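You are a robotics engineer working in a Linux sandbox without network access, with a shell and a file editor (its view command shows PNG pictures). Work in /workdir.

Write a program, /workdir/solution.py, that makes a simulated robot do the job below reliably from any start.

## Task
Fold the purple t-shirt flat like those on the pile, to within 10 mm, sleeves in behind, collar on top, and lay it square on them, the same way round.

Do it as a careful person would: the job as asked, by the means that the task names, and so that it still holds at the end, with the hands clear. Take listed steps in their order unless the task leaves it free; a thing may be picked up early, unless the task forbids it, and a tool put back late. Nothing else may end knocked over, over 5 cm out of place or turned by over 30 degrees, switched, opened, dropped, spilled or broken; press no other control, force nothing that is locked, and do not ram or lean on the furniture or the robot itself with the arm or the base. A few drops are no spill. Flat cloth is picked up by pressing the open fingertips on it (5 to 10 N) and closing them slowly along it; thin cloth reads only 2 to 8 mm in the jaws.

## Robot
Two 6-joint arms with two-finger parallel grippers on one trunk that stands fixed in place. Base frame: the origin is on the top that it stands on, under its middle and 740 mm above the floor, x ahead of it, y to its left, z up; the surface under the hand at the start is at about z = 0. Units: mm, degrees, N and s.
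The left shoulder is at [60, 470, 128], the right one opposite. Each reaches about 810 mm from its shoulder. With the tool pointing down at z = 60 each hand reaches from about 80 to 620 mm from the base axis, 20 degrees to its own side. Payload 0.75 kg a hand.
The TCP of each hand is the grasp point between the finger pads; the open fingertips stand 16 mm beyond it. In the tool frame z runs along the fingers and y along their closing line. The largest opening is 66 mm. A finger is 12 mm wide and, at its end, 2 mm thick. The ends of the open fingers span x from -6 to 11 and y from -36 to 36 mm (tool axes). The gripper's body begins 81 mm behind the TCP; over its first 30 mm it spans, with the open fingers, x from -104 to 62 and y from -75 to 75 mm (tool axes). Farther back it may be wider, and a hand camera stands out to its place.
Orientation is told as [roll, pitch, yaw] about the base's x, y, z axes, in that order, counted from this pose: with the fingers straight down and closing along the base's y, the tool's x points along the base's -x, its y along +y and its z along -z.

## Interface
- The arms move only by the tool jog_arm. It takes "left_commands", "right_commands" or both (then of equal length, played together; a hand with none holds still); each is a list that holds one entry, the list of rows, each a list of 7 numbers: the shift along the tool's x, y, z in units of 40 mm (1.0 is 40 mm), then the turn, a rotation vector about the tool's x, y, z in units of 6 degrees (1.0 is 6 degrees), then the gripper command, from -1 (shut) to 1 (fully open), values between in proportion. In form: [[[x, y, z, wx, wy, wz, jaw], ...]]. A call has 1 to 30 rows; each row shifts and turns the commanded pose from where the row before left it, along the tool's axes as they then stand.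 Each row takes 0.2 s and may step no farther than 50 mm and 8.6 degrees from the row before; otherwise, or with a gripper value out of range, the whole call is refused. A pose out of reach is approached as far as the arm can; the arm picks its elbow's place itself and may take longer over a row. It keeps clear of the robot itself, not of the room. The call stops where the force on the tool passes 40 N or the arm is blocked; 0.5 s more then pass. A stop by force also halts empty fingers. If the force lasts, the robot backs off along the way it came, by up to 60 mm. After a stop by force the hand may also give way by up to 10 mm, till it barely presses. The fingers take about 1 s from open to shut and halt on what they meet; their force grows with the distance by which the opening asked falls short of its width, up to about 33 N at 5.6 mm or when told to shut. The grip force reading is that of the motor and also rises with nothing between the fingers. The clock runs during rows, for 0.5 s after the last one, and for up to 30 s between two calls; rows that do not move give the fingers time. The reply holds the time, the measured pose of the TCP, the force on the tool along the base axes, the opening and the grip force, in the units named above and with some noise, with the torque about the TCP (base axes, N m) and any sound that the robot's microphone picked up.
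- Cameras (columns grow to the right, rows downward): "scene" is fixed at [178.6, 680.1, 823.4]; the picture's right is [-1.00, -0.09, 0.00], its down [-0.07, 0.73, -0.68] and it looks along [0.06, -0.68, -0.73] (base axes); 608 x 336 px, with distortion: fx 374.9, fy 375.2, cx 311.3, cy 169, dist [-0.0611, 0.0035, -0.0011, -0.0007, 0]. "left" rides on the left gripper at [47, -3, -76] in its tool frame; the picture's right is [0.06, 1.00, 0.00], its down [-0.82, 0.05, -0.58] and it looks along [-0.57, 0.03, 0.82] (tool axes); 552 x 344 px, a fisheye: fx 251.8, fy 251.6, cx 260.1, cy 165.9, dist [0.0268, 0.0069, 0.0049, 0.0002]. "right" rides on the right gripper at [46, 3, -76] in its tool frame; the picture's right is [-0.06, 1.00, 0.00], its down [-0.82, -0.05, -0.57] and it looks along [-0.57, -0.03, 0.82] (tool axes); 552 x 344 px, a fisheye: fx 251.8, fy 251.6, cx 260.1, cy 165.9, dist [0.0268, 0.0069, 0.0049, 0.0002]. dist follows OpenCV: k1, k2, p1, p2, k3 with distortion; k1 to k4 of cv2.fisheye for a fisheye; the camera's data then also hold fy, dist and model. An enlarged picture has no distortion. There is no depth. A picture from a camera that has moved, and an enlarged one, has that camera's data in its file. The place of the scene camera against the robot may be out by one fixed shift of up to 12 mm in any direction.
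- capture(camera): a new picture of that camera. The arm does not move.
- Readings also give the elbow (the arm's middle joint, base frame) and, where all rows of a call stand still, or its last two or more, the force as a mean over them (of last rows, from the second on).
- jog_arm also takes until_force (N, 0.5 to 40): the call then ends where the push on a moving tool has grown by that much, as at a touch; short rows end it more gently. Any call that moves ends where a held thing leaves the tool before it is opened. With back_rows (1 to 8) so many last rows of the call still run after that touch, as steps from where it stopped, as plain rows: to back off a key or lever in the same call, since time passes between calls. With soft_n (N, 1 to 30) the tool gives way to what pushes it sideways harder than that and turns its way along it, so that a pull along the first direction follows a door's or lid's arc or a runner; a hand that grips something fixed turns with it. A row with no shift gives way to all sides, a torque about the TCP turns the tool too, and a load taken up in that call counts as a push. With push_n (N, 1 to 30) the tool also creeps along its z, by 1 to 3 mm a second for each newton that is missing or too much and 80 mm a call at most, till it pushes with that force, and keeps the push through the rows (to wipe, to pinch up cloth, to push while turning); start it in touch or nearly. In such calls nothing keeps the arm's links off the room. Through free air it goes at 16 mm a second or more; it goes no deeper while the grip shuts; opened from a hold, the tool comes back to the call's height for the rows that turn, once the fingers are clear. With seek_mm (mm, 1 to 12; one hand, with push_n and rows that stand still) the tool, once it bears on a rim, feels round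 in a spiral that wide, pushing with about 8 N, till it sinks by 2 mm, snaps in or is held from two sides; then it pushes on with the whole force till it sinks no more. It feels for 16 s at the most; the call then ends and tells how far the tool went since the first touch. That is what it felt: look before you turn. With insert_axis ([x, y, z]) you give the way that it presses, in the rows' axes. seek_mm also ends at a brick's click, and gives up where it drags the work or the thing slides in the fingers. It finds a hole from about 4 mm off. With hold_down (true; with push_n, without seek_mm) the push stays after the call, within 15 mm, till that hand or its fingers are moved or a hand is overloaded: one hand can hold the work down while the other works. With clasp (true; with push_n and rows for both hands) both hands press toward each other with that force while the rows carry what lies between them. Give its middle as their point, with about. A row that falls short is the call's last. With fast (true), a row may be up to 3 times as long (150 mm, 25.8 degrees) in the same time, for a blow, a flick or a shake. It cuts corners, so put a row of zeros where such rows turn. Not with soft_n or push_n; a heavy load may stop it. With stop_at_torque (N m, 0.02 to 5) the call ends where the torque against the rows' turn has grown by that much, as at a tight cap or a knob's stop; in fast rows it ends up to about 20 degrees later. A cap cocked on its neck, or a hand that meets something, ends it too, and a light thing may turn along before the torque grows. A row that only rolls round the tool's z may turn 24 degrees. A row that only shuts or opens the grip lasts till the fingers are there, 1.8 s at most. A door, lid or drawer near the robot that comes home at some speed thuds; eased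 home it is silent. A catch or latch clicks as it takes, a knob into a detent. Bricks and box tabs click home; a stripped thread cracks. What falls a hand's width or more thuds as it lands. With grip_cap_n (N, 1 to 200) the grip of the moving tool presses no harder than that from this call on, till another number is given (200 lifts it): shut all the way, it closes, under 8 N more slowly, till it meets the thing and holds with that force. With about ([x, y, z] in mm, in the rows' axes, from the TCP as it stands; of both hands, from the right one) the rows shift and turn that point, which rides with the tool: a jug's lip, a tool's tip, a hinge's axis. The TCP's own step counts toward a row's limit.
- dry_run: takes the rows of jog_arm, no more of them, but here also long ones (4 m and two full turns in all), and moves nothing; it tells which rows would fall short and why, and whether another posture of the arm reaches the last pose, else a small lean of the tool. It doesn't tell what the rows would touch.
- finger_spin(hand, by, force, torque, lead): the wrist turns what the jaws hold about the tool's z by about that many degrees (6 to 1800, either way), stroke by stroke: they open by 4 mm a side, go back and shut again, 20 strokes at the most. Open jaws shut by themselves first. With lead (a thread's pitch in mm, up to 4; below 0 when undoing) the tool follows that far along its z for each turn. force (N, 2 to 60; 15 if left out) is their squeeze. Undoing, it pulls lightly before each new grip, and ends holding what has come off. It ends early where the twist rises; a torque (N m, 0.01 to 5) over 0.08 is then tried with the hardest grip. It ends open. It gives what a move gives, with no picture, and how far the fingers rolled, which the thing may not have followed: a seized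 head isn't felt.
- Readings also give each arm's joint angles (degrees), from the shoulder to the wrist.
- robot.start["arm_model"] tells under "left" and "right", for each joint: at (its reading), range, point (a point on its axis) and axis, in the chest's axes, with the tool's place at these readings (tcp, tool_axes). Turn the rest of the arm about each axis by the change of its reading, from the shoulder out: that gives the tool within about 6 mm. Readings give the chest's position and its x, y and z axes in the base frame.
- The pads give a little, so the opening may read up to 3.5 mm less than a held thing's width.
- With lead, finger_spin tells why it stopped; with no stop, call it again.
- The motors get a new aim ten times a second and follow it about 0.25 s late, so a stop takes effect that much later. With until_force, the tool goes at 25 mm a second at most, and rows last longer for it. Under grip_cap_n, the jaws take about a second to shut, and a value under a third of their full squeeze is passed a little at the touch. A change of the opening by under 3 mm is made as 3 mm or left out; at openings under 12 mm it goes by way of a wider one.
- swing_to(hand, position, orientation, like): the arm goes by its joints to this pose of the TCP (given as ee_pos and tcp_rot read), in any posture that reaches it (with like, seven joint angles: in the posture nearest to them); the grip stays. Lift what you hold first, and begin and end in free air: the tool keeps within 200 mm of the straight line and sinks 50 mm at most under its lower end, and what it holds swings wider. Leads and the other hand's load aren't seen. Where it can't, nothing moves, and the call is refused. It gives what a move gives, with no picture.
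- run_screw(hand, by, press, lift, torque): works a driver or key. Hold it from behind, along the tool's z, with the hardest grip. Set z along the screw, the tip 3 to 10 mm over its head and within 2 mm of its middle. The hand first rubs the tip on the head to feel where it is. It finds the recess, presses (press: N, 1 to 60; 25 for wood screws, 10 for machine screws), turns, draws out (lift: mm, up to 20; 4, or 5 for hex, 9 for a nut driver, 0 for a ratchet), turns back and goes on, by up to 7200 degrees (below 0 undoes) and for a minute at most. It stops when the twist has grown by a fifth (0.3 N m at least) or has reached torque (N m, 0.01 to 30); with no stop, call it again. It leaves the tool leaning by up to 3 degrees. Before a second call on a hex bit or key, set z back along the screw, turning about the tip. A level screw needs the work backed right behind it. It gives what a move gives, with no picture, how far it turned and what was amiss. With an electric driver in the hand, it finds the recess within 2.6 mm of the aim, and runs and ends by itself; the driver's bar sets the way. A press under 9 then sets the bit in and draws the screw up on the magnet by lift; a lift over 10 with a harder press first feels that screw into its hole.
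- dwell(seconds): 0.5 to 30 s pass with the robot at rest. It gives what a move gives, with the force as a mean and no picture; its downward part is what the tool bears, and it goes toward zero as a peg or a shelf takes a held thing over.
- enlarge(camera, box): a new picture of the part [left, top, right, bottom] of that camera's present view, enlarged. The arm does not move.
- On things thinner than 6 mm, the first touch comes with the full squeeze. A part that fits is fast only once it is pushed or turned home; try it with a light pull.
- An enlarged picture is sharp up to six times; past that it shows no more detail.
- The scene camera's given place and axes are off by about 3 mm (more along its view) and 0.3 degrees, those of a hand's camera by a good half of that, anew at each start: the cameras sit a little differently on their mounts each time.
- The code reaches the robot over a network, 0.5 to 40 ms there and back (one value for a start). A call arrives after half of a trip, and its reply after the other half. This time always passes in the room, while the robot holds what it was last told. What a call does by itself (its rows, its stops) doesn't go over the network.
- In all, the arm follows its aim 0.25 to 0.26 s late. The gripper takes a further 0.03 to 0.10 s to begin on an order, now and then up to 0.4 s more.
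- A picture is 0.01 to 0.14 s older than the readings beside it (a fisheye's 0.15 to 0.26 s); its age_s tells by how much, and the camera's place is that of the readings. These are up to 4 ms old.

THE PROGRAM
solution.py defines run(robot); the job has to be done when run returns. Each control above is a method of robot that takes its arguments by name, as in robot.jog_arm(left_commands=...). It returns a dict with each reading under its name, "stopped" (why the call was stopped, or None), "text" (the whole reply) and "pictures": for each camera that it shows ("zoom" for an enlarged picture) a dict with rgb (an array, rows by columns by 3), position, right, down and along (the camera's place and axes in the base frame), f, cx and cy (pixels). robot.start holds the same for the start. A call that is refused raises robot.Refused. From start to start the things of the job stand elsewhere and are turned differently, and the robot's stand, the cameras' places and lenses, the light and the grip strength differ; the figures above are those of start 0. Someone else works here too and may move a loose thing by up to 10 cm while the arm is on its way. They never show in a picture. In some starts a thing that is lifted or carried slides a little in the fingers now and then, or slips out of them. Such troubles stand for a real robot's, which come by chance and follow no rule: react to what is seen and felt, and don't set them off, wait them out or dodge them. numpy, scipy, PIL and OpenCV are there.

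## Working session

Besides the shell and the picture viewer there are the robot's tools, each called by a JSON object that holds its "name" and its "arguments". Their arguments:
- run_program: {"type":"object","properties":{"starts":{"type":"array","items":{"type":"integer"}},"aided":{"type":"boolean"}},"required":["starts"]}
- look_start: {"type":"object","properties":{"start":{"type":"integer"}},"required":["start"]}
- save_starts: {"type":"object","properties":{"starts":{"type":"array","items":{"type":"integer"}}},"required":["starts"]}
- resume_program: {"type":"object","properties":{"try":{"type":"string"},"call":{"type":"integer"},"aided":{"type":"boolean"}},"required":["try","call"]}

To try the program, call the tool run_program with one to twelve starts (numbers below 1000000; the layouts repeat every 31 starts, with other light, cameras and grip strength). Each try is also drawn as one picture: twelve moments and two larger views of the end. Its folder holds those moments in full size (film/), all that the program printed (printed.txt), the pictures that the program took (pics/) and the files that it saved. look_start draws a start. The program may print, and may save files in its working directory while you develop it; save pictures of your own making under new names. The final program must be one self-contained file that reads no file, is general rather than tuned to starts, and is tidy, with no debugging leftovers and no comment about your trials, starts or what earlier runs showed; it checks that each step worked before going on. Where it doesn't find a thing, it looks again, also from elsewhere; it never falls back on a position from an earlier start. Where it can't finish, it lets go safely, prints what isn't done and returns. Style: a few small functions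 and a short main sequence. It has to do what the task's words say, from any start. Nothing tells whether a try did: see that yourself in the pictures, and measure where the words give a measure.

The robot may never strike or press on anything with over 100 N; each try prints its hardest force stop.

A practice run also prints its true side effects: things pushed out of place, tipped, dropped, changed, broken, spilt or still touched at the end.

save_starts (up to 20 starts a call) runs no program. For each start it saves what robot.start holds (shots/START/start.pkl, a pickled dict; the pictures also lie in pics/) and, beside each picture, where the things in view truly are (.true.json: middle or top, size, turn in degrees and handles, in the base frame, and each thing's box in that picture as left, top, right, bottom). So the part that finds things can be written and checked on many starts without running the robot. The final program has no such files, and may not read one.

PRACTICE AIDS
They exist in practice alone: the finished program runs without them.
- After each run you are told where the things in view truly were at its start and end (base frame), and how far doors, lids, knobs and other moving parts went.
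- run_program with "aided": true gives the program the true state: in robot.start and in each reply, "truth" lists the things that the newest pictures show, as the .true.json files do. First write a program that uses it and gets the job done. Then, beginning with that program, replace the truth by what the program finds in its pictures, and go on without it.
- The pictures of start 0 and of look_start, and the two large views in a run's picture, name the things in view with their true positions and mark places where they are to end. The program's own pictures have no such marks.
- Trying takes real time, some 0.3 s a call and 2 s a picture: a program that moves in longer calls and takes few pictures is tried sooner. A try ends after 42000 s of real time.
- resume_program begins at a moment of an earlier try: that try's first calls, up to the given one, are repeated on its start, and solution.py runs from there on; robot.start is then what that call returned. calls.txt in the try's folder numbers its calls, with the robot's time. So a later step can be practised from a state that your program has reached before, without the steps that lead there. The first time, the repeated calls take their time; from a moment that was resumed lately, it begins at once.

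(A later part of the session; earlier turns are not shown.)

```bash
cd /workdir/src; cat hands.py; cat dbg.py
```

```text
# ---------------------------------------------------------------- handling cloth

@dataclass
class Move:
    """One hand pinches at `grip`, closing along the bearing `line`, and follows `path`.

    The rows of the path are x, y, z and the turn about the upright. With `anchored`, one finger
    stays at `grip` and the other comes to it from along `line`.
    """
    grip: np.ndarray
    line: float
    path: np.ndarray
    opening: float = 42
    anchored: bool = True
    slack: float = 0.3
    lean: tuple = (0, 0)
    level: float = 0


def spaced(path):
    """The path without its first point, cut into short steps; its fourth column is an angle."""
    path = np.array(path, float)
    counts = np.ceil(norm(np.diff(path[:, :4], axis=0) * [1, 1, 1, 4]) / 70 + 1e-6).astype(int)
    return np.concatenate([np.linspace(a, b, n + 1)[1:] for a, b, n in zip(path, path[1:], counts)])


class Hands:
    """Pinches cloth, carries it and lets it go."""
    PINCHES = grid(range(-60, 61, 6), range(-42, 49, 3), (-8, 0, 8))
    CARRIES = grid((-60, -25, 0, 25, 60), range(-104, 105, 8), range(-104, 105, 8))

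    def __init__(self, arms):
        self.arms, self.heading = arms, {}

    def pinch_pose(self, hand, move, heading, partner):
        """The best heading near `heading` and its tool axes for this pinch, and what they cost."""
        turn, tilt, cant = self.PINCHES.T
        axes = hand_axes(heading + turn, tilt[:, None] * toward(heading + turn) + cant[:, None] * toward(heading + turn + 90))
        cost = abs(turn) / move.slack + 0.7 * abs(tilt) + 3 * abs(cant)
        middle = move.grip + move.anchored * move.opening / 2 * toward(move.line)
        cost += 1000 * (move.level < self.arms.pile_top / 2 and self.arms.over_pile(middle, move.opening / 2 + 10))
        for point in (at_height(move.grip, move.level - 7), at_height(middle, move.level + 35)):
            joints, strain = self.arms.strain(hand, point, axes, None if partner is None else point + partner)
            cost += 20 * strain + np.maximum(0, 45 - joints[:, 2]) + 0.03 * abs(joints[:, 5])
        best = cost.argmin()
        return heading + turn[best], axes[best], cost[best]

    def trail(self, hand, joints, heading, path, lean=(0, 0), partners=None):
        """Joint angles along a path, as upright (or at last as leaning) as the arm allows, and their cost."""
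        turn, tilt = self.CARRIES[:, 0], self.CARRIES[:, 1:]
        trail, total = [joints], 0
        for index, point in enumerate(path):
            axes = hand_axes(heading + point[3] + turn, tilt)
            options, strain = self.arms.strain(hand, point[:3], axes, None if partners is None else partners[index, :3])
            cost = norm(tilt - np.multiply(lean, (index + 1) / len(path))) + 2 * abs(turn) + 20 * strain
            cost += np.maximum(0, 45 - options[:, 2])
            travel = norm(options - trail[-1])
            jump = 5 * np.maximum(0, travel - 65)
            best = np.argmin(cost + jump + 0.004 * travel ** 2)
            total += cost[best] / len(path) + 20 * strain[best] + jump[best] + 0.0004 * travel[best] ** 2
            trail.append(options[best])
        return trail[1:], total

    def prepare(self, moves):
        """For each hand the pinch (middle, tool axes), the path's joint angles and its first heading; and the cost of all."""
        plans, total = {}, 0
        for hand, move in moves.items():
            other = next((moves[h] for h in moves if h != hand), None)
            options = []
            for side in (-90, 90):
                heading, axes, cost = self.pinch_pose(hand, move, move.line + side, other and at_height(other.grip - move.grip, 0))
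                middle = move.grip + move.anchored * move.opening / 2 * toward(heading - side)
                trail, more = self.trail(hand, inverse(hand, at_height(move.grip, move.level), axes), move.line + side,
                                         move.path, move.lean, other and other.path)
                options.append((cost + more, middle, axes, trail, move.line + side))
            cost, *plans[hand] = min(options, key=lambda option: option[0])
            total += cost
        return plans, total

    def touch(self, choices):
        """Sets the open fingertips on the cloth for the cheapest of these sets of moves {hand: Move}.

        Gives those moves, their plans, and for each hand a function from a place to joint angles that press there.
        """
        (plans, cost), moves = min(((self.prepare(moves), moves) for moves in choices), key=lambda option: option[0][1])
        print("touch", round(cost), {h: (m.grip.round(), round(m.line), np.round(m.path[-1]), plans[h][2][-1].round()) for h, m in moves.items()})  # DBG
        if cost > 900:
            raise Trouble("the cloth is out of reach")
        arms = self.arms
        pose = lambda hand, xy, z: inverse(hand, at_height(xy, z), plans[hand][1])
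        hover = {h: pose(h, plans[h][0], moves[h].level + 35) for h in moves}
        centre = np.mean([move.grip for move in moves.values()], 0)
        apart = {h: 60 * (moves[h].grip - centre) / (1 + norm(moves[h].grip - centre)) for h in moves}
        arms.plan(arms.others_away({h: [self.shifted(h, hover[h], [*apart[h], 110])] for h in moves}),
                  {h: moves[h].opening for h in moves})
        arms.plan({h: [self.shifted(h, hover[h], [0, 0, 50])] for h in moves})
        arms.plan({h: [hover[h]] for h in moves}, step=30)
        arms.play()
        lag = {h: arms.command[h] - arms.read(h) for h in moves}
        arms.plan({h: [pose(h, plans[h][0], moves[h].level + 3) + lag[h]] for h in moves}, step=12)
        try:
            arms.play()
        except Trouble as trouble:
            print("The cloth is thick here:", trouble)
        print("lag", {h: (arms.tip(h) - at_height(plans[h][0], moves[h].level + 3)).round(1) for h in moves})  # DBG
        depth = {h: max(moves[h].level, arms.tip(h)[2] - 6) - norm(moves[h].grip - SHOULDER[h][:2]) / 70 for h in moves}
        return moves, plans, lambda hand, xy, ease=0: pose(hand, xy, depth[hand] + ease) + lag[hand]

    def pinch(self, *choices):
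        """Takes hold for the cheapest of these sets of moves {hand: Move}; gives it and its joint paths."""
        arms = self.arms
        moves, plans, pressing = self.touch(choices)
        arms.plan({h: [pressing(h, plans[h][0])] for h in moves})
        anchored = any(move.anchored for move in moves.values())
        arms.plan({h: [pressing(h, moves[h].grip)] for h in moves}, dict.fromkeys(moves, 0), rows=6 if anchored else 1)
        arms.plan(rows=1)
        try:
            arms.play()
        except Trouble as trouble:
            print("The cloth is thick here:", trouble)
            arms.plan(opening=dict.fromkeys(moves, 0))
            arms.play()
        snap("pinch", *moves)  # DBG
        arms.holding |= set(moves)
        self.heading |= {h: plans[h][3] for h in moves}
        if not all(map(arms.holds, moves)):
            raise Missed("the pinch caught nothing")
        return moves, {h: plans[h][2] for h in moves}

    def slide(self, hand, start, end, ease=2):
        """Presses the open fingertips on the cloth at `start` and draws it along the table to `end`."""
        move = Move(start, bearing(end - start) + 90, np.array([[*end, 40, 0]]), opening=60, anchored=False)
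        pressing = self.touch([{hand: move}])[2]
        for point in (start, end):
            self.arms.plan({hand: [pressing(hand, point, ease)]}, step=15)
        self.arms.plan(rows=1)
        self.rise([hand])

    def carry(self, *choices):
        """Makes the cheapest of these sets of moves {hand: Move}; gives the one that it made."""
        moves, trails = self.pinch(*choices)
        self.run(trails, {h: moves[h].path for h in moves})
        return moves

    def follow(self, paths, step=48, lean=(0, 0)):
        """Carries what is held on along these paths {hand: rows of x, y, z, turn}."""
        partner = lambda hand: next((paths[h] for h in paths if h != hand), None)
        self.run({h: self.trail(h, self.arms.aim(h), self.heading[h], paths[h], lean, partner(h))[0] for h in paths}, paths, step)

    def run(self, trails, paths, step=48):
        self.heading |= {h: self.heading[h] + paths[h][-1][3] for h in paths}
        self.arms.plan(trails, step=step)
        self.arms.play()
        self.check()

    def check(self):
        if not all(self.arms.holds(hand) for hand in self.arms.holding):
            raise Trouble("the cloth is not in the jaws")

    def shifted(self, hand, joints, shift):
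        """Joint angles with the fingertips shifted, leaning otherwise only where the arm needs it."""
        tip, axes = forward(hand, joints)
        same, strain = self.arms.strain(hand, tip + shift, axes[None])
        if strain[0] == 0:
            return same[0]
        lean = np.degrees(np.arccos(min(1, -axes[2, 2]))) * toward(bearing(axes[:, 2]))
        heading = bearing((hand_axes(0, lean).T @ axes)[:, 1] * [-1, 1, 1]) - 90
        return self.trail(hand, joints, heading, [np.append(tip + shift, 0)], lean)[0][0]

    def release(self, direction, stroke=0, exact=False):
        """Opens the jaws toward that bearing, strokes the cloth flat by that much and rises."""
        arms = self.arms
        hands, arms.holding = sorted(arms.holding), set()
        snap("held", *hands)  # DBG
        if exact:
            arms.plan({h: [arms.aim(h) + arms.command[h] - arms.read(h)] for h in hands}, rows=2)
        for shift, rows in ((13, 3), (1 + stroke, 1)):
            arms.plan({h: [self.shifted(h, arms.aim(h), at_height(shift * toward(direction), 0))] for h in hands},
                      dict.fromkeys(hands, 30), step=20, rows=rows)
        self.rise(hands)

    def rise(self, hands):
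        for height in (45, 80):
            self.arms.plan({h: [self.shifted(h, self.arms.aim(h), [0, 0, height])] for h in hands})
        self.arms.play()

# ================================================================ development only
import sys as _sys, os as _os, time as _time, pickle as _pickle, traceback as _tb
np.set_printoptions(precision=1, suppress=True, linewidth=200)
class Spy:
    def __init__(s, robot):
        s.robot, s.start, s.Refused = robot, robot.start, robot.Refused
        s.n, s.t, s.truth, s.charts, s.arms = 0, robot.start['time'], robot.start.get('truth'), 0, None
    def thing(s, name):
        c = [t for t in s.truth or [] if name in t['name']]
        return max(c, key=lambda t: t['centre'][2]) if c else None
    def __getattr__(s, name):
        def call(**k):
            t = _time.time(); r = getattr(s.robot, name)(**k); s.n += 1
            if r.get('truth'):
                new = {x['name'] for x in r['truth']}
                s.truth = r['truth'] + [x for x in s.truth or [] if x['name'] not in new]
            if name == 'jog_arm':
                who = '<'.join(f.name for f in _tb.extract_stack()[-3:-7:-1] if f.name not in ('run', 'job'))
                msg = f"#{s.n} {who} t={r['time']:.1f} dt={r['time']-s.t:.1f} real={_time.time()-t:.0f}"
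                for h in HANDS:
                    if h + '_commands' in k:
                        msg += f" | {h[0]} p={np.round(r[h+'_ee_pos']).astype(int).tolist()} F={np.round(r[h+'_wrist_force']).astype(int).tolist()} gap={r[h+'_finger_gap']}"
                extra = [l for l in r['text'].split('\n') if not l.startswith(('left_', 'right_', 'time', 'chest', 'stops so far', 'left joints', 'right joints'))]
                print(msg, *extra, flush=True); s.t = r['time']
            return r
        return call
SPY = None
def show(chart, name, marks=(), lines=()):
    SPY.charts += 1
    name = f'{SPY.charts:02d}_{name}'
    sh = SPY.thing('choir')
    _pickle.dump(dict(corner=chart.corner, rgb=chart.rgb, seen=chart.seen, truth=sh, pile=SPY.thing('folded'), call=SPY.n,
                      marks=[np.array(m) for m in marks], lines=[np.array(l) for l in lines]), open(f'c{name}.pkl', 'wb'))
    print(f'== chart {name} after call {SPY.n}', {k: np.round(v, 2).tolist() for k, v in (sh or {}).items() if k in ('own_corners', 'neck', 'lies_open', 'top_z', 'centre')}, flush=True)
def start_no(): return int(_os.getcwd().split('start')[-1].split('_')[0])
def run(robot):
    global SPY
    out = _sys.stdout; _sys.stdout = open('log.txt', 'w', buffering=1); SPY = Spy(robot); print(_time.ctime())
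    try: job(SPY)
    except Exception: _tb.print_exc(file=_sys.stdout)
    print('END', _time.ctime()); _sys.stdout = out
def save(j):
    d = {k: v for k, v in j.__dict__.items() if k not in ('arms', 'eyes', 'hands')}
    a = {k: v for k, v in j.arms.__dict__.items() if k not in ('robot', 'reply')}
    conv = lambda x: {k: (('F', v.origin, v.angle) if isinstance(v, Frame) else v) for k, v in x.items()}
    _pickle.dump((conv(d), conv(a), j.eyes.mount), open(f's{SPY.n}.state', 'wb'))
def restore(j, path):
    d, a, j.eyes.mount = _pickle.load(open(path, 'rb'))
    conv = lambda x: {k: (Frame(*v[1:]) if isinstance(v, tuple) and v[0] == 'F' else v) for k, v in x.items()}
    j.__dict__.update(conv(d)); j.arms.__dict__.update(conv(a))
def snap(tag, *cams):
    for c in cams:
        SPY.capture(camera=c); print(f'   snap {tag} {c} {SPY.n}')
def side_views(j, middle, level, tag):
    hand = 'right' if middle[1] < 0 else 'left'; rng = np.random.default_rng(1); place, turn = j.eyes.mount[hand]; n = 6000
    target = np.append(middle, level); az = rng.uniform(0, 360, n)
    cam = target + at_height(toward(az) * rng.uniform(230, 300, n)[:, None], rng.uniform(60, 130, n)); sight = target - cam
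    axes = rot("ZYZ", bearing(sight), np.degrees(np.arccos(sight[:, 2] / norm(sight))), rng.uniform(-180, 180, n)) @ rot("X", np.full(n, -24.0)) @ turn.T
    tips = cam - axes @ place; q, cost = j.arms.strain(hand, tips, axes, room=30)
    ok = (cost == 0) & (tips[:, 2] > level + 45) & (q[:, 2] > 38) & (q[:, 2] < 150) & ((axes @ turn)[:, 2, 1] < -0.7)
    if not ok.any(): return
    q, az = q[ok], az[ok]; first = np.argmin(abs(q[:, 3]) + abs(q[:, 5])); second = np.argmax(np.minimum(abs(wrap(az - az[first])), 80) - 0.1 * abs(q[:, 3]))
    for k in (first, second):
        up = j.hands.shifted(hand, q[k], [0, 0, 130])
        try:
            j.arms.plan(j.arms.others_away({hand: [up]}), {hand: OPEN}); j.arms.plan({hand: [q[k]]}); j.arms.plan(rows=2); j.arms.play()
            snap(tag, hand); j.arms.plan({hand: [up]})
        except Exception as e: print('side view', e)
    j.arms.play()
T0 = _time.time()
def clock(minutes):
    if _time.time() - T0 > 60 * minutes: raise TimeoutError('time cap')
def peek(point):
    c = SPY.start['pictures']['scene']; d = np.asarray(point) - c['position']; z = d @ c['along']
    u, v = c['cx'] + c['f'] * (d @ c['right']) / z, c['cy'] + c['f'] * (d @ c['down']) / z
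    box = [int(np.clip(x, 0, m)) for x, m in zip((u - 85, v - 60, u + 85, v + 60), (607, 335, 607, 335))]
    try: SPY.enlarge(camera='scene', box=box); print(f'   snap peek zoom {SPY.n}')
    except Exception as e: print('peek', e)
    snap('peek', 'left', 'right')
```

```bash
cd /workdir/src; sed -n 1,250p job8.py
```

```text
# ---------------------------------------------------------------- the job

ROPE_LAID = np.array([[255, 0], [150, 280], [-150, 280], [-255, 0]])
ROPE_X = 345


def rectangle(points, angle):
    """The frame at the middle of the points' bounding box along `angle`, and that box's size."""
    local = Frame(np.zeros(2), angle).local(points)
    low, high = np.percentile(local, [0.3, 99.7], axis=0)
    return Frame(Frame(np.zeros(2), angle).world((low + high) / 2), angle), high - low + CELL


def abreast(way):
    """Both hands' paths from waypoints of x, y and z of their middle, the bearing to the left one and their distance."""
    rows = spaced(way)
    return {h: np.column_stack([rows[:, :2] + SIDE[h] * rows[:, 4:] / 2 * toward(rows[:, 3]), rows[:, 2], rows[:, 3] - way[0][3]])
            for h in HANDS}


def waypoint(frame, v, z, width):
    """Hands abreast across a garment's frame, whichever way it points."""
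    return np.array([*frame.world([0, v]), z, 90 + wrap(frame.angle, 180), width])


def lifted(grips, height):
    """The waypoint of hands that hold these two points at that height."""
    span = grips["left"] - grips["right"]
    return np.array([*(grips["left"] - span / 2), height, bearing(span), norm(span)])


class Job:
    def __init__(self, robot):
        self.arms = Arms(robot)
        self.eyes, self.hands = Eyes(self.arms), Hands(self.arms)

    # ------------------------------------------------------------ looking

    def find_pile(self):
        pictures = []
        for hand in HANDS:
            half = grid(np.linspace(0, 520, 7), SIDE[hand] * np.linspace(0, 460, 6))
            pictures += self.eyes.cover(hand, at_height(half, 0), (450, 620))
        note = self.eyes.chart(pictures, (-300, -600), (700, 600), 50).note()
        if note is None:
            raise Trouble("the pile is not in view")
        self.measure_pile(self.eyes.calibrate(np.append(note, 50)))

    def pile_pictures(self, frame, height, leans=(0,)):
        """Pictures of each edge of the pile, from above it and, with a lean, from across the pile."""
        hand, views = "right" if frame.origin[1] < 0 else "left", []
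        for out, along in (([0, 115], [95, 0]), ([95, 0], [0, 115]), ([0, -115], [95, 0]), ([-95, 0], [0, 115])):
            for lean in leans:
                points = frame.world(grid([0.2, 1, 1.3], [-1.1, -0.5, 0, 0.5, 1.1]) @ [out, along])
                place = frame.world(np.multiply(out, 1 - 3 * lean))
                views.append(self.eyes.view_from(hand, at_height(points, height), np.append(place, height + 300)))
        pictures = self.eyes.take(hand, views)
        _pickle.dump([(p.hand, p.joints, p.rgb) for p in pictures], open(f"p{SPY.charts + 1:02d}.pkl", "wb"))  # DBG
        return pictures

    def measure_pile(self, mark):
        for _ in range(4):
            pictures = self.pile_pictures(Frame(mark[:2], self.arms.pile.angle if self.arms.pile else 0), mark[2])
            chart, top = (self.eyes.chart(pictures, mark[:2] - 220, mark[:2] + 220, mark[2] - below) for below in (7, 0))
            marks = top.marks()
            if marks is not None:
                break
        else:
            raise Trouble("the print on the pile is not in view")
        labels, _ = ndimage.label(ndimage.binary_opening(chart.cloth, iterations=4))
        angle = bearing(marks[1] - marks[2])
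        angle += 90 * np.sign(wrap(bearing(marks[0] - marks[1:].mean(0)) - angle))
        frame, size = rectangle(chart.xy[labels == chart.at(labels, marks[:1])[0]], angle)
        self.arms.pile, self.arms.pile_size = Frame(frame.world([0, 5]), angle), size + [8, 12]
        self.arms.pile_top, self.pile_print = mark[2] + 3, at_height(marks, mark[2])
        print("pile", self.arms.pile, self.arms.pile_size, mark, SPY.thing("folded"))  # DBG
        show(chart, "pile", marks, [self.arms.pile.world(self.arms.pile_size / 2 * [[1, 1], [1, -1], [-1, -1], [-1, 1]])])  # DBG

    def site(self, outline, x, y, angle):
        """The frame at x, y or farther left in which that outline lies clear of the pile."""
        frames = [Frame(np.array([x, left], float), angle) for left in range(y, 300, 5)]
        return min(frames, key=lambda frame: self.arms.over_pile(frame.world(trace(outline, 10)[0]), 20).sum())

    def choose_bench(self):
        self.bench, self.rope_site = self.site(PATTERN, 505, 95, 160), self.site(ROPE_LAID, 445, 145, 180)
        corners = self.arms.pile.world(self.arms.pile_size / 2 * grid((-1, 1), (-1, 1)))
        self.rope_start = max(-20, (corners[:, 1] + 45 - np.maximum(0, 260 - corners[:, 0])).max())
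        print("bench", self.bench, self.rope_site, self.rope_start)  # DBG

    def look(self, points, name="", height=3, before=None):
        """The shirt, looked for round `points` and from there on as far as it goes."""
        pictures = []
        for _ in range(3):
            pictures += self.eyes.cover("left", at_height(points, 0), (430, 600), most=3)
            chart = self.eyes.chart(pictures, (-100, -350), (720, 800), height)
            shirt = Shirt(chart, before)
            points = shirt.edge + 16 * toward(shirt.normals)
            points = points[(chart.at(chart.seen, points) == 0) & ~self.arms.over_pile(points, 60)]
            if len(points) < 3:
                break
        show(chart, name, lines=[shirt.place(OUTLINE)])  # DBG
        print("shirt", len(pictures), shirt.place([0, 0]), "angle %.0f shear %.0f" % (shirt.course([0, 0], [0, 425]), shear(shirt)), "area", shirt.area, "neck %.2f sh %.2f %.2f hem %.2f sides %.2f %.2f all %.2f" % (shirt.fit(NECK), shirt.fit(SHOULDERS, -1), shirt.fit(SHOULDERS, 1), shirt.fit(HEM), shirt.fit(SIDES, -1), shirt.fit(SIDES, 1), shirt.fits.mean()), "sleeves %.2f %.2f" % (shirt.fit(SLEEVES, -1), shirt.fit(SLEEVES, 1)), shirt.face_up())  # DBG
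        save(self)  # DBG
        return shirt

    def look_bench(self, name="", before=None):
        return self.look(self.bench.world(grid(np.linspace(-230, 230, 7), np.linspace(-20, 450, 6))), name, before=before)

    def look_round(self, name):
        return self.look(grid(np.linspace(130, 570, 6), self.rope_start + np.linspace(-40, 600, 7)), name)

    # ------------------------------------------------------------ unfolding

    def tip(self, shirt, score, inset=22):
        """A pinch just inside the point of the edge with the best score, and the bearing from it inward."""
        end = shirt.edge[np.argmax(score)]
        inward = bearing(shirt.points[norm(shirt.points - end) < 45].mean(0) - end)
        return end + inset * toward(inward), inward

    def drag_out(self, grip, line, length, travel, height):
        """The left hand hangs the shirt from one point and lowers it sideways, so that it trails on the table."""
        start = [ROPE_X, self.rope_start]
        self.rope_end = np.add(start, [0, travel])
        path = spaced([[*grip, 0, 0], [*grip, 170, 0], [*start, length + 80, 0], [*start, length + 20, 0], [*self.rope_end, height, 0]])
        self.hands.carry({"left": Move(grip, line, path, opening=60, anchored=False, slack=2)})

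    def loosen(self, shirt):
        """Draws the heap out, so that a corner trails behind."""
        self.drag_out(*self.tip(shirt, shirt.edge @ toward(70 + 50 * self.steps.count("loosen")), 35), 400, 510, 25)
        return self.let_trail()

    def let_trail(self):
        self.hands.release(90)
        shirt = self.look_round("loosen")
        shirt.drawn_from = self.rope_end
        return shirt

    def stretch(self, start, hang, widest):
        """Both hands go from the waypoint `start` to `hang`, and apart till the cloth is taut; gives their distance."""
        width = min(start[4], widest)
        self.hands.follow(abreast([start, start + [0, 0, 120, 0, 0], [*hang[:4], width]]))
        while width < widest:
            way = [[*hang[:4], w] for w in (width, min(width + 30, widest))]
            self.hands.follow(abreast(way), step=12)
            width, reached = way[1][4], norm(self.arms.tip("left") - self.arms.tip("right"))
            print("stretch", width, reached)  # DBG
            if reached < width - 13:
                return reached + 8
        return width

    def lay(self, start, hang, widest, frame, way, stroke, lean=0):
        """Both hands hang up what they hold, stretch it and lay it down along the frame's (v, z) waypoints."""
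        width = self.stretch(start, hang, widest)
        snap("hang", "scene")  # DBG
        direction = frame.angle + 180 * (way[-1][0] < way[0][0])
        self.hands.follow(abreast([[*hang[:4], width]] + [waypoint(frame, v, z, width) for v, z in way]), 42, -lean * toward(direction))
        snap("laid", "scene")  # DBG
        self.hands.release(direction, stroke)

    def first_corner(self, shirt):
        """Scores for the points of the edge: the best is the one to hang the shirt by."""
        edge = shirt.edge
        if shirt.drawn_from is not None:
            return norm(edge - shirt.drawn_from)
        if self.shows_shoulders(shirt):
            return -norm(edge - shirt.place([-247 if shirt.face_up() else 247, 322]))
        if self.steps[-2:-1] == ["lay_by_corners"] and not shirt.face_up():
            apex = edge[edge[:, 0].argmin()]
            return -edge @ [1, 0.6] - 1000 * (norm(edge - apex) > 110)
        bluntness = cKDTree(shirt.points).query_ball_point(edge, 50, return_length=True)
        return (-0.6 if shirt.face_up() else 0.3) * edge[:, 1] - bluntness

    def lay_by_corners(self, shirt):
        """Hangs the shirt by a corner, takes the corner that trails as well and lays out what hangs between them."""
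        grip, inward = self.tip(shirt, self.first_corner(shirt))
        self.drag_out(grip, inward + 90, 505, 425, 125)
        around = grid(ROPE_X + np.linspace(-110, 110, 4), self.rope_start + np.linspace(0, 260, 4))
        pictures = self.eyes.cover("right", at_height(around, 0), (330, 520), most=3)
        rope = Shirt(self.eyes.chart(pictures, (100, -200), (600, 480), 5))
        show(rope.chart, "rope")  # DBG
        grip, inward = self.tip(rope, norm(rope.edge - self.rope_end), 18)
        if norm(grip - SHOULDER["right"][:2]) > 700:
            return self.let_trail()
        start, hang = lifted({"left": self.rope_end, "right": grip}, 50), waypoint(self.rope_site, 245, 340, 480)
        self.hands.pinch({"right": Move(grip, inward + 90, abreast([start, hang])["right"], opening=60, anchored=False, slack=2)})
        self.lay(start, hang, 520, self.rope_site, ((300, 300), (45, 55), (20, 12)), 0)
        return self.look_round("corners")

    def pair(self, shirt, points):
        """These two points, at u < 0 and u > 0, for the two hands; None if the shirt would end face up that way."""
        collar_near = points[1][1] > points[0][1]
        if (shirt.face_up() or shirt.fits.mean() > 0.8) and shirt.face_up() == collar_near:
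            return None
        return dict(zip(HANDS, points[::-1] if collar_near else points))

    def shows_shoulders(self, shirt):
        return shirt.fit(NECK) > 0.45 and shirt.fit(SHOULDERS) > 0.55 and shirt.area > 60000 or shirt.fits.mean() > 0.65

    def shoulder_grips(self, shirt, u):
        distance, near = shirt.tree.query(shirt.place([[-u, 443 - 0.4 * u], [u, 443 - 0.4 * u]]))
        if self.shows_shoulders(shirt) and distance.max() < 45:
            return self.pair(shirt, shirt.edge[near] - 30 * toward(shirt.course([0, 300], [0, 425])))

    def hem_grips(self, shirt):
        if shirt.fit(HEM) > 0.6 and min(shirt.fit(SIDES, s) for s in (-1, 1)) > 0.5 and shirt.area > 70000:
            hem = OUTLINE[HEM & shirt.fits, 0]
            return self.pair(shirt, shirt.place([[hem.min() + 10, 28], [hem.max() - 10, 28]]))

    def take(self, grips, line, hang, slack):
        start = lifted(grips, 0)
        paths = abreast([start, hang])
        self.hands.pinch({h: Move(grips[h], line, paths[h], slack=slack) for h in HANDS})
        return start

    def grip_width(self):
        return (165, 135, 105)[self.laid % 3]

    def lay_by_shoulders(self, shirt):
        u = self.grip_width()
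        end, self.laid = 408 - 0.4 * u, self.laid + 1
        hang = waypoint(Frame(self.bench.world([0, -42]), self.bench.angle + 5), 0, end + 90, 2 * u)
        start = self.take(self.shoulder_grips(shirt, u), shirt.course([0, 300], [0, 425]), hang, 0.7)
        way = ((-30, end + 17), (45, end - 25), (130, end - 80), (200, end - 147), (end - 55, 95), (end - 13, 40), (end, 12))
        self.lay(start, hang, 2 * u + 40, self.bench, way, 15)
        return self.smooth(self.look_bench("shoulders"))

    def smooth(self, shirt):
        """Strokes the shoulders outward."""
        if shirt.face_up() or shirt.area < 120000 or not self.shows_shoulders(shirt):
            return shirt
        for side in (-1, 1):
            edge = shirt.edge[shirt.tree.query(shirt.place([side * 105, 401]))[1]]
            out = toward(shirt.course([0, 0], [0, 425]) - 20 * side)
            self.hands.slide("left", edge - 15 * out, edge + 7 * out)
        return self.look_bench("smooth")

    def lay_by_hem(self, shirt):
        hang = waypoint(self.bench, 320, 495, 290)
        start = self.take(self.hem_grips(shirt), shirt.course([0, 100], [0, 0]), hang, 0.5)
        self.lay(start, hang, start[4] + 14, self.bench, ((470, 455), (53, 55), (28, 12)), 25)
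        return self.look_bench("hem")

    def is_flat(self, shirt):
        ease = max(0, self.laid - 1)
        body = min(shirt.fit(HEM), shirt.fit(NECK | SHOULDERS), shirt.fit(SIDES, -1), shirt.fit(SIDES, 1))
        sleeves = min(shirt.fit(SLEEVES, side) for side in (-1, 1))
        askew = abs(wrap(shirt.course([0, 0], [0, 425]) - self.bench.angle))
        return (body > 0.7 and sleeves >= 0.75 - 0.38 * ease and shirt.area > 137000 - 2000 * ease and not shirt.face_up()
```

```bash
cd /workdir/src; sed -n 250,470p job8.py
```

```text
        return (body > 0.7 and sleeves >= 0.75 - 0.38 * ease and shirt.area > 137000 - 2000 * ease and not shirt.face_up()
                and askew < 14 and abs(shear(shirt)) < 5 + ease and norm(shirt.place([0, 0]) - self.bench.origin) < 55)

    def next_step(self, shirt):
        if shirt.drawn_from is None:
            if self.shoulder_grips(shirt, self.grip_width()) and self.steps[-3:] != ["lay_by_shoulders"] * 3:
                return self.lay_by_shoulders
            if self.hem_grips(shirt) and not {"lay_by_hem", "lay_by_shoulders"} & set(self.steps[-2:]):
                return self.lay_by_hem
            stuck = self.steps[-4:] == ["lay_by_corners"] * 4 and not self.shows_shoulders(shirt)
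            if stuck or shirt.area < (42000 if self.steps else 70000):
                return self.loosen
        return self.lay_by_corners

    def unfold(self, shirt):
        self.steps, self.laid = [], 0
        while not self.is_flat(shirt):
            if len(self.steps) >= 24:
                raise Trouble("the shirt did not come flat")
            step = self.next_step(shirt)
            self.steps.append(step.__name__)
            clock(85)  # DBG
            try:
                shirt = step(shirt)
            except (Trouble, self.arms.robot.Refused) as trouble:
                print("TROUBLE", trouble)
                self.recover()
                shirt = self.find_shirt()
        return shirt

    def recover(self):
        """Lays down what is held, clear of the pile, lets go and raises both hands."""
        arms = self.arms
        arms.queue, arms.holding = [], set()
        carrying = [h for h in HANDS if arms.opening[h] == 0 and arms.holds(h) and arms.tip(h)[2] > 70][:1]
        for hand in sorted(HANDS, key=carrying.count):
            try:
                if hand in carrying:
                    tip, y = arms.tip(hand), self.rope_start + 60
                    height = max(tip[2], 480 * (tip[1] < y))
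                    self.hands.follow({hand: spaced([[*tip, 0], [*tip[:2], height, 0], [ROPE_X, y, height, 0], [ROPE_X, y + 250 * (hand == "left"), 50, 0]])})
                arms.plan({hand: [self.hands.shifted(hand, arms.aim(hand), [0, 0, 12])]}, {hand: OPEN}, rows=3)
                arms.plan({hand: [self.hands.shifted(hand, arms.aim(hand), [0, 30 * SIDE[hand], max(5, 200 - arms.tip(hand)[2])])]})
                arms.plan({hand: arms.others_away({})[hand]})
                arms.play()
            except (Trouble, arms.robot.Refused) as trouble:
                print("TROUBLE 2", trouble)

    # ------------------------------------------------------------ folding

    def arc(self, grip, target, line, top=0.85, end=9, lean=0, turn=0, beyond=0, **how):
        """The move that turns the cloth at `grip` over to `target`, going `beyond` it on the way."""
        part, way = np.linspace(0, 1, 7)[1:], toward(bearing(target - grip))
        span, end = norm(target - grip) + beyond, end + 0.26 * lean
        xy = grip + way * span * (0.5 * part + 0.25 - 0.25 * np.cos(np.pi * part))[:, None]
        path = np.column_stack([xy, top * span / 2 * np.sin(np.pi * part) + (end + 16 * (beyond > 0)) * part, turn * part])
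        if beyond:
            path = np.vstack([path, [*(target + 8 * way), end + 10, turn], [*target, end, turn]])
        return Move(grip, line, path, lean=-lean * way, **how)

    def flip(self, moves, stroke):
        move = next(iter(self.hands.carry(moves).values()))
        self.hands.release(bearing(move.path[-1, :2] - move.grip), stroke, exact=True)

    def seen_again(self, shirt, name):
        shirt = self.look_bench(name, shirt)
        print("profile", [[round(side * shirt.covered(side * np.arange(270), [v])[-1, 0]) for v in (20, 80, 150, 215, 280, 340, 385)] for side in (-1, 1)])  # DBG
        return shirt

    def fold_sleeve(self, shirt, side):
        mirror = 85 if V["order"] == "C" else 90
        if side > 0:
            folded = np.mean([-shirt.covered(-np.arange(270), [v])[-1, 0] for v in range(230, 390, 10)])
            mirror = np.clip(mirror + 76 - folded, mirror - 9, mirror + 5)
        u = abs(shirt.covered(side * np.arange(270), [295])[-1, 0]) - 26
        grip, target = shirt.place([side * u, 295]), shirt.place([side * (2 * mirror - u), V["sv"]])
        self.flip({"left": self.arc(grip, target, shirt.course([0, 295], [side * 100, 295]), 0.8, 12, 28, opening=40)}, 5)
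        return self.seen_again(shirt, "sleeve")

    def fold_corner(self, shirt, side):
        across, along = shirt.course([0, 20], [side * 100, 20]), shirt.course([0, 0], [0, 100])
        grip = self.tip(shirt, shirt.edge @ (toward(across) - 0.8 * toward(along)), 30)[0]
        u = (grip - shirt.place([0, 20])) @ toward(across)
        target = shirt.place([side * (2 * V["corner"] - u), 42 if V["order"] == "C" else 20])
        self.flip({"left": self.arc(grip, target, across, 1, 14 + 4 * side, 28, opening=46)}, 6)
        return self.seen_again(shirt, "corner")

    def fold_half(self, shirt):
        left, right = shirt.covered(np.arange(-130, 131), [25])[[-1, 0], 0]
        half, moves = max(34, (left - right) / 2 - 20), {}
        for hand in HANDS:
            u = (left + right) / 2 + SIDE[hand] * half
            end = shirt.covered([u], np.arange(-30, 100))[0, 1]
            moves[hand] = self.arc(shirt.place([u, end + 30]), shirt.place([SIDE[hand] * 1.08 * half, V["hem"] - end - 30]), shirt.course([0, 100], [0, 0]),
                                   0.85, 22, 28, opening=44, slack=0.5, level=2)
        self.flip(moves, 8)
        package = self.look(shirt.place(grid([-130, 0, 130], [170, 320, 470])), "half", 12, shirt)
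        package.frame, package.warp = shirt.frame, shirt.warp
        return package

    def transfer(self, shirt):
        """Both hands take the folded shirt by its fold and lay it on the pile, which turns it face up."""
        frame, size = rectangle(shirt.points, shirt.course([0, 215], [0, 425]))
        local = frame.local(shirt.points)
        low, high = np.percentile(local[local[:, 1] < 45 - size[1] / 2, 0], [1, 99])
        frame, width = Frame(frame.world([(low + high) / 2, 0]), frame.angle), high - low - V["margin"]
        fold = np.mean([local[abs(local[:, 0] - (low + high + side * width) / 2) < 8, 1].min() for side in (-1, 1)]) + 30
        print("package", frame, size, low, high)  # DBG
        pile, top = self.arms.pile, self.arms.pile_top
        way = ((139, 228), (132, 201), (84, 171), (19, 125), (-34, 72), (-64, 34), (-79, 16))
        starts = grid([-width / 2], range(60, 140))
        far = starts[norm(at_height(pile.world(starts), top + 215) - SHOULDER["left"]) < 803, 1].max(initial=60)
        paths = abreast([waypoint(frame, fold, 0, width), waypoint(frame, -35, 148, width), waypoint(frame, 0, top + 228, width)]
                        + [waypoint(pile, min(v, far), top + z, width + 6) for v, z in way])
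        self.hands.carry({h: Move(frame.world([SIDE[h] * width / 2, fold]), frame.angle + 180, paths[h], opening=48, slack=0.5,
                                  level=5, lean=30 * toward(pile.angle)) for h in HANDS})
        self.hands.release(pile.angle + 180, 12, exact=True)

    def retry(self, step, shirt, *what):
        for _ in range(3):
            try:
                return step(shirt, *what)
            except Missed as trouble:
                print("TROUBLE", trouble)
                self.recover()
                shirt = self.look_bench("missed", shirt)
        raise Trouble("the cloth could not be pinched")

    def fold(self, shirt):
        for side in (-1, 1):
            for step in (self.fold_sleeve, self.fold_corner)[::-1 if V["order"] == "C" else 1]:
                shirt = self.retry(step, shirt, side)
            if shirt.covered(side * np.arange(270), np.arange(20, 390, 10))[:, 0].__abs__().max() > 125:
                raise Trouble("a side did not stay folded")
        shirt = self.retry(self.fold_half, shirt)
        self.measure_pile(np.append(self.arms.pile.origin, self.arms.pile_top - 3))
        self.retry(self.transfer, shirt)

    def inspect(self):
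        """The errors of the shirt on the pile by name, each as a share of what is allowed."""
        pile, top = self.arms.pile, self.arms.pile_top
        pictures = self.pile_pictures(pile, top + 10, (0, 1))
        foot, body = (pile.local(self.eyes.section(pictures, pile.origin, top + z)) for z in (2, 13))
        marks = self.eyes.find_print(pictures, np.append(pile.origin, top + 22))
        show(self.eyes.chart(pictures, pile.origin - 220, pile.origin + 220, top + 14), "end", lines=[pile.world(self.arms.pile_size / 2 * [[1, 1], [1, -1], [-1, -1], [-1, 1]])])  # DBG
        save(self)  # DBG
        if marks is None or len(body) < 4000:
            print("JUDGE no print", len(body))  # DBG
            return {"front": np.inf}
        size, middle = np.ptp(foot, axis=0) + 1, (foot.min(0) + foot.max(0)) / 2
        shift = pile.local(marks[:, :2]) - pile.local(self.pile_print[:, :2])
        fill = ConvexHull(body).volume / np.prod(np.ptp(body, axis=0))
        print("JUDGE size", size, "off", middle, "fill %.3f" % fill, "print", np.c_[shift, marks[:, 2] - top].round().tolist())  # DBG
        return {"width": abs(size[0] - self.arms.pile_size[0]) / 7, "length": abs(size[1] - self.arms.pile_size[1]) / 7,
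                "place": abs(middle).max() / 8, "squareness": (1 - fill) / 0.11, "height": (marks[:, 2].mean() - top) / 35,
                "collar": abs(shift[0, 0] - middle[0]) / 20, "turn": abs(shift[1, 1] - shift[2, 1]) / 12}

    def take_back(self):
        """The right hand takes the shirt off the pile and puts it on the table."""
        pile, top, start = self.arms.pile, self.arms.pile_top, [ROPE_X - 25, self.rope_start + 40]
        for place in ([0, 50], [0, -50], [40, 0], [-40, 0]):
            grip = pile.world(place)
            path = spaced([[*grip, top, 0], [*grip, 420, 0], [*start, 420, 0], [start[0], 150, 60, 0]])
            try:
                self.hands.carry({"right": Move(grip, pile.angle, path, opening=60, anchored=False, slack=2, level=top + 2)})
                return self.hands.release(90)
            except Missed as trouble:
                print("TROUBLE", trouble)
                self.recover()
        raise Trouble("the shirt could not be taken off the pile")

    def find_shirt(self):
        """The shirt on the table; it is fetched from the pile if the table shows too little of it."""
        for _ in range(3):
            try:
                shirt = self.look_round("heap")
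                if shirt.area > 18000:
                    return shirt
            except Trouble as trouble:
                print("TROUBLE", trouble)
            self.take_back()
        raise Trouble("the shirt was not found")


def shear(shirt):
    return wrap(shirt.course([0, 0], [0, 425]) - shirt.course([-100, 220], [100, 220]) - 90)


V = {}
STARTS = [0, 1, 3, 12, 20, 27, 11, 14, 24, 26, 2, 21]


def job(robot):
    k = STARTS.index(start_no()) if start_no() in STARTS else 0
    j = Job(robot)
    j.find_pile()
    j.choose_bench()
    for attempt in range(5):
        n = k + attempt
        V.update(order="ABC"[n % 3], sv=[290, 262, 295][n % 3], corner=[68, 68, 68][n % 3], hem=422, margin=50)
        print(V)
        clock(72)
        try:
            j.fold(j.unfold(j.find_shirt()))
            print("ERRORS", {k: round(float(v), 2) for k, v in j.inspect().items()})
            side_views(j, j.arms.pile.origin, j.arms.pile_top + 10, "side")
            clock(72)
            j.take_back()
        except (Trouble, robot.Refused) as trouble:
            print("TROUBLE 3", trouble)
            j.recover()
```

```bash
cd /workdir/runs; for s in 0 1 3 12 20 27 11 14 24 26 2 21; do echo "--- $s"; grep -E '^\{|JUDGE|ERRORS|TROUBLE|^package|Error|^STATE' 018_start$s/log.txt | cut -c1-210; done
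```

```text
--- 0
{'order': 'A', 'sv': 290, 'corner': 68, 'hem': 422, 'margin': 50}
TROUBLE the pinch caught nothing
package Frame(origin=array([197.3, 139.4]), angle=np.float64(-175.90296039478199)) [189.6 219.7] -93.93203998940452 79.8319208463106
JUDGE size [227.8 244.4] off [-0.2  8.8] fill 0.778 print [[-14.0, 14.0, 29.0], [-0.0, 15.0, 26.0], [-6.0, 27.0, 28.0]]
ERRORS {'width': 5.65, 'length': 1.98, 'place': 1.1, 'squareness': 2.02, 'height': 0.79, 'collar': 0.71, 'turn': 1.03}
{'order': 'B', 'sv': 262, 'corner': 68, 'hem': 422, 'margin': 50}
    if _time.time() - T0 > 60 * minutes: raise TimeoutError('time cap')
TimeoutError: time cap
--- 1
{'order': 'B', 'sv': 262, 'corner': 68, 'hem': 422, 'margin': 50}
package Frame(origin=array([212.8, 209.2]), angle=np.float64(161.4876097790573)) [171.  210.1] -73.63013971774134 83.20672131925167
TROUBLE 3 stopped in row 4 (left hand): the held thing left the tool; the commanded pose is now the measured one
{'order': 'C', 'sv': 295, 'corner': 68, 'hem': 422, 'margin': 50}
TROUBLE 3 a side did not stay folded
{'order': 'A', 'sv': 290, 'corner': 68, 'hem': 422, 'margin': 50}
package Frame(origin=array([199.3, 202.9]), angle=np.float64(160.6952775236506)) [181.1 205.7] -90.59807995001425 87.77607276404417
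JUDGE size [199.7 223.3] off [9.6 2.4] fill 0.929 print [[6.0, 10.0, 25.0], [2.0, 10.0, 20.0], [4.0, 13.0, 22.0]]
ERRORS {'width': 1.1, 'length': 1.62, 'place': 1.2, 'squareness': 0.65, 'height': 0.64, 'collar': 0.18, 'turn': 0.26}
    if _time.time() - T0 > 60 * minutes: raise TimeoutError('time cap')
TimeoutError: time cap
--- 3
{'order': 'C', 'sv': 295, 'corner': 68, 'hem': 422, 'margin': 50}
TROUBLE the pinch caught nothing
package Frame(origin=array([225.2, 197.2]), angle=np.float64(156.41806608888226)) [195.6 225.6] -83.92563618841308 97.49013713470606
JUDGE size [227.3 229.9] off [-4.  -1.7] fill 0.882 print [[14.0, 29.0, 29.0], [5.0, 30.0, 21.0], [3.0, 35.0, 22.0]]
ERRORS {'width': 5.21, 'length': 0.16, 'place': 0.5, 'squareness': 1.07, 'height': 0.68, 'collar': 0.91, 'turn': 0.48}
{'order': 'A', 'sv': 290, 'corner': 68, 'hem': 422, 'margin': 50}
package Frame(origin=array([210.6, 201. ]), angle=np.float64(154.14594775124607)) [183.7 214.1] -85.4241972944388 92.27282582696115
JUDGE size [233.4 227.1] off [-14.2  -9.3] fill 0.866 print [[9.0, 16.0, 19.0], [2.0, 17.0, 25.0], [1.0, 14.0, 17.0]]
ERRORS {'width': 5.15, 'length': 0.52, 'place': 1.78, 'squareness': 1.22, 'height': 0.58, 'collar': 1.16, 'turn': 0.29}
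{'order': 'B', 'sv': 262, 'corner': 68, 'hem': 422, 'margin': 50}
    if _time.time() - T0 > 60 * minutes: raise TimeoutError('time cap')
TimeoutError: time cap
--- 12
{'order': 'A', 'sv': 290, 'corner': 68, 'hem': 422, 'margin': 50}
package Frame(origin=array([214.5, 211.4]), angle=np.float64(167.09824796360408)) [180.6 207.7] -84.49964151648206 89.96415768629521
JUDGE size [215.6 230.9] off [-4.8 -1.2] fill 0.877 print [[37.0, 18.0, 21.0], [37.0, 18.0, 13.0], [29.0, 16.0, 17.0]]
ERRORS {'width': 3.28, 'length': 0.19, 'place': 0.59, 'squareness': 1.12, 'height': 0.48, 'collar': 2.11, 'turn': 0.09}
{'order': 'B', 'sv': 262, 'corner': 68, 'hem': 422, 'margin': 50}
TROUBLE stopped in row 2 (right hand): the held thing left the tool; the commanded pose is now the measured one
    if _time.time() - T0 > 60 * minutes: raise TimeoutError('time cap')
TimeoutError: time cap
--- 20
{'order': 'B', 'sv': 262, 'corner': 68, 'hem': 422, 'margin': 50}
TROUBLE the pinch caught nothing
package Frame(origin=array([210.2, 204.7]), angle=np.float64(158.72101392573327)) [206.3 209.9] -102.16723437347217 100.75399719618088
JUDGE size [227.4 237.7] off [ 8.7 13.8] fill 0.799 print [[37.0, 35.0, 26.0], [20.0, 53.0, 21.0], [15.0, 30.0, 24.0]]
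ERRORS {'width': 5.1, 'length': 0.41, 'place': 1.72, 'squareness': 1.83, 'height': 0.67, 'collar': 1.39, 'turn': 1.92}
{'order': 'C', 'sv': 295, 'corner': 68, 'hem': 422, 'margin': 50}
package Frame(origin=array([207.3, 190.8]), angle=np.float64(159.87104068027776)) [192.5 210.8] -94.87357542750033 95.42609724692687
JUDGE size [214.8 225.7] off [2.3 7.6] fill 0.861 print [[25.0, 39.0, 25.0], [22.0, 38.0, 24.0], [15.0, 35.0, 25.0]]
ERRORS {'width': 3.49, 'length': 1.12, 'place': 0.94, 'squareness': 1.27, 'height': 0.71, 'collar': 1.15, 'turn': 0.26}
    if _time.time() - T0 > 60 * minutes: raise TimeoutError('time cap')
TimeoutError: time cap
--- 27
{'order': 'C', 'sv': 295, 'corner': 68, 'hem': 422, 'margin': 50}
TROUBLE stopped in row 2 (left hand): the held thing left the tool; the commanded pose is now the measured one
TROUBLE stopped in row 3 (right hand): the held thing left the tool; the commanded pose is now the measured one
package Frame(origin=array([180.3, 154.8]), angle=np.float64(162.48895222975187)) [189.6 220.4] -92.3058211469638 93.44420174850299
TROUBLE the pinch caught nothing
package Frame(origin=array([157.6, 154.9]), angle=np.float64(162.85927847588624)) [189.3 216.9] -92.34915727111056 89.59443312629006
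TROUBLE 3 stopped in row 4 (left hand): the held thing left the tool; the commanded pose is now the measured one
{'order': 'A', 'sv': 290, 'corner': 68, 'hem': 422, 'margin': 50}
    if _time.time() - T0 > 60 * minutes: raise TimeoutError('time cap')
TimeoutError: time cap
--- 11
{'order': 'A', 'sv': 290, 'corner': 68, 'hem': 422, 'margin': 50}
package Frame(origin=array([210. , 211.7]), angle=np.float64(161.92939788617943)) [207. 214.] -102.25485839709378 90.64829119162279
JUDGE size [231.  240.9] off [ 7. -4.] fill 0.829 print [[5.0, 2.0, 17.0], [20.0, -2.0, 19.0], [11.0, 11.0, 31.0]]
ERRORS {'width': 5.85, 'length': 1.55, 'place': 0.88, 'squareness': 1.55, 'height': 0.64, 'collar': 0.1, 'turn': 1.11}
{'order': 'B', 'sv': 262, 'corner': 68, 'hem': 422, 'margin': 50}
    if _time.time() - T0 > 60 * minutes: raise TimeoutError('time cap')
TimeoutError: time cap
--- 14
{'order': 'B', 'sv': 262, 'corner': 68, 'hem': 422, 'margin': 50}
TROUBLE stopped in row 1 (right hand): the held thing left the tool; the commanded pose is now the measured one
    if _time.time() - T0 > 60 * minutes: raise TimeoutError('time cap')
TimeoutError: time cap
--- 24
{'order': 'C', 'sv': 295, 'corner': 68, 'hem': 422, 'margin': 50}
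TROUBLE the pinch caught nothing
package Frame(origin=array([226. , 208.1]), angle=np.float64(157.30286971955093)) [190.1 217.3] -94.73847063961011 94.96216165116866
JUDGE size [223.9 233.9] off [-3.4 10.1] fill 0.898 print [[9.0, 21.0, 27.0], [-1.0, 30.0, 25.0], [-6.0, 30.0, 31.0]]
ERRORS {'width': 4.78, 'length': 0.18, 'place': 1.26, 'squareness': 0.92, 'height': 0.78, 'collar': 0.63, 'turn': 0.0}
{'order': 'A', 'sv': 290, 'corner': 68, 'hem': 422, 'margin': 50}
    if _time.time() - T0 > 60 * minutes: raise TimeoutError('time cap')
TimeoutError: time cap
--- 26
{'order': 'A', 'sv': 290, 'corner': 68, 'hem': 422, 'margin': 50}
package Frame(origin=array([189.2, 197. ]), angle=np.float64(165.94217839059758)) [197.  205.7] -96.3611796236194 95.89910448010573
JUDGE size [232.6 225.1] off [3.6 5.8] fill 0.910 print [[-1.0, 21.0, 19.0], [5.0, 19.0, 19.0], [0.0, 23.0, 18.0]]
ERRORS {'width': 6.2, 'length': 0.71, 'place': 0.72, 'squareness': 0.82, 'height': 0.54, 'collar': 0.22, 'turn': 0.38}
{'order': 'B', 'sv': 262, 'corner': 68, 'hem': 422, 'margin': 50}
    if _time.time() - T0 > 60 * minutes: raise TimeoutError('time cap')
TimeoutError: time cap
--- 2
{'order': 'B', 'sv': 262, 'corner': 68, 'hem': 422, 'margin': 50}
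TROUBLE the pinch caught nothing
TROUBLE the cloth is out of reach
TROUBLE the cloth is out of reach
package Frame(origin=array([221.6, 240.9]), angle=np.float64(153.25405626811164)) [194.2 209.6] -96.1512909862112 96.123052440151
JUDGE size [197.2 228.3] off [-4.9  0.8] fill 0.923 print [[3.0, 13.0, 29.0], [-3.0, 24.0, 28.0], [-4.0, 12.0, 33.0]]
ERRORS {'width': 1.11, 'length': 1.05, 'place': 0.61, 'squareness': 0.7, 'height': 0.86, 'collar': 0.42, 'turn': 0.93}
{'order': 'C', 'sv': 295, 'corner': 68, 'hem': 422, 'margin': 50}
    if _time.time() - T0 > 60 * minutes: raise TimeoutError('time cap')
TimeoutError: time cap
--- 21
{'order': 'C', 'sv': 295, 'corner': 68, 'hem': 422, 'margin': 50}
TROUBLE the pinch caught nothing
package Frame(origin=array([216.9, 193.5]), angle=np.float64(162.5711778812062)) [194.3 218.7] -93.52392785438394 91.08119895608131
JUDGE no print 8234
ERRORS {'front': inf}
{'order': 'A', 'sv': 290, 'corner': 68, 'hem': 422, 'margin': 50}
    if _time.time() - T0 > 60 * minutes: raise TimeoutError('time cap')
TimeoutError: time cap
```

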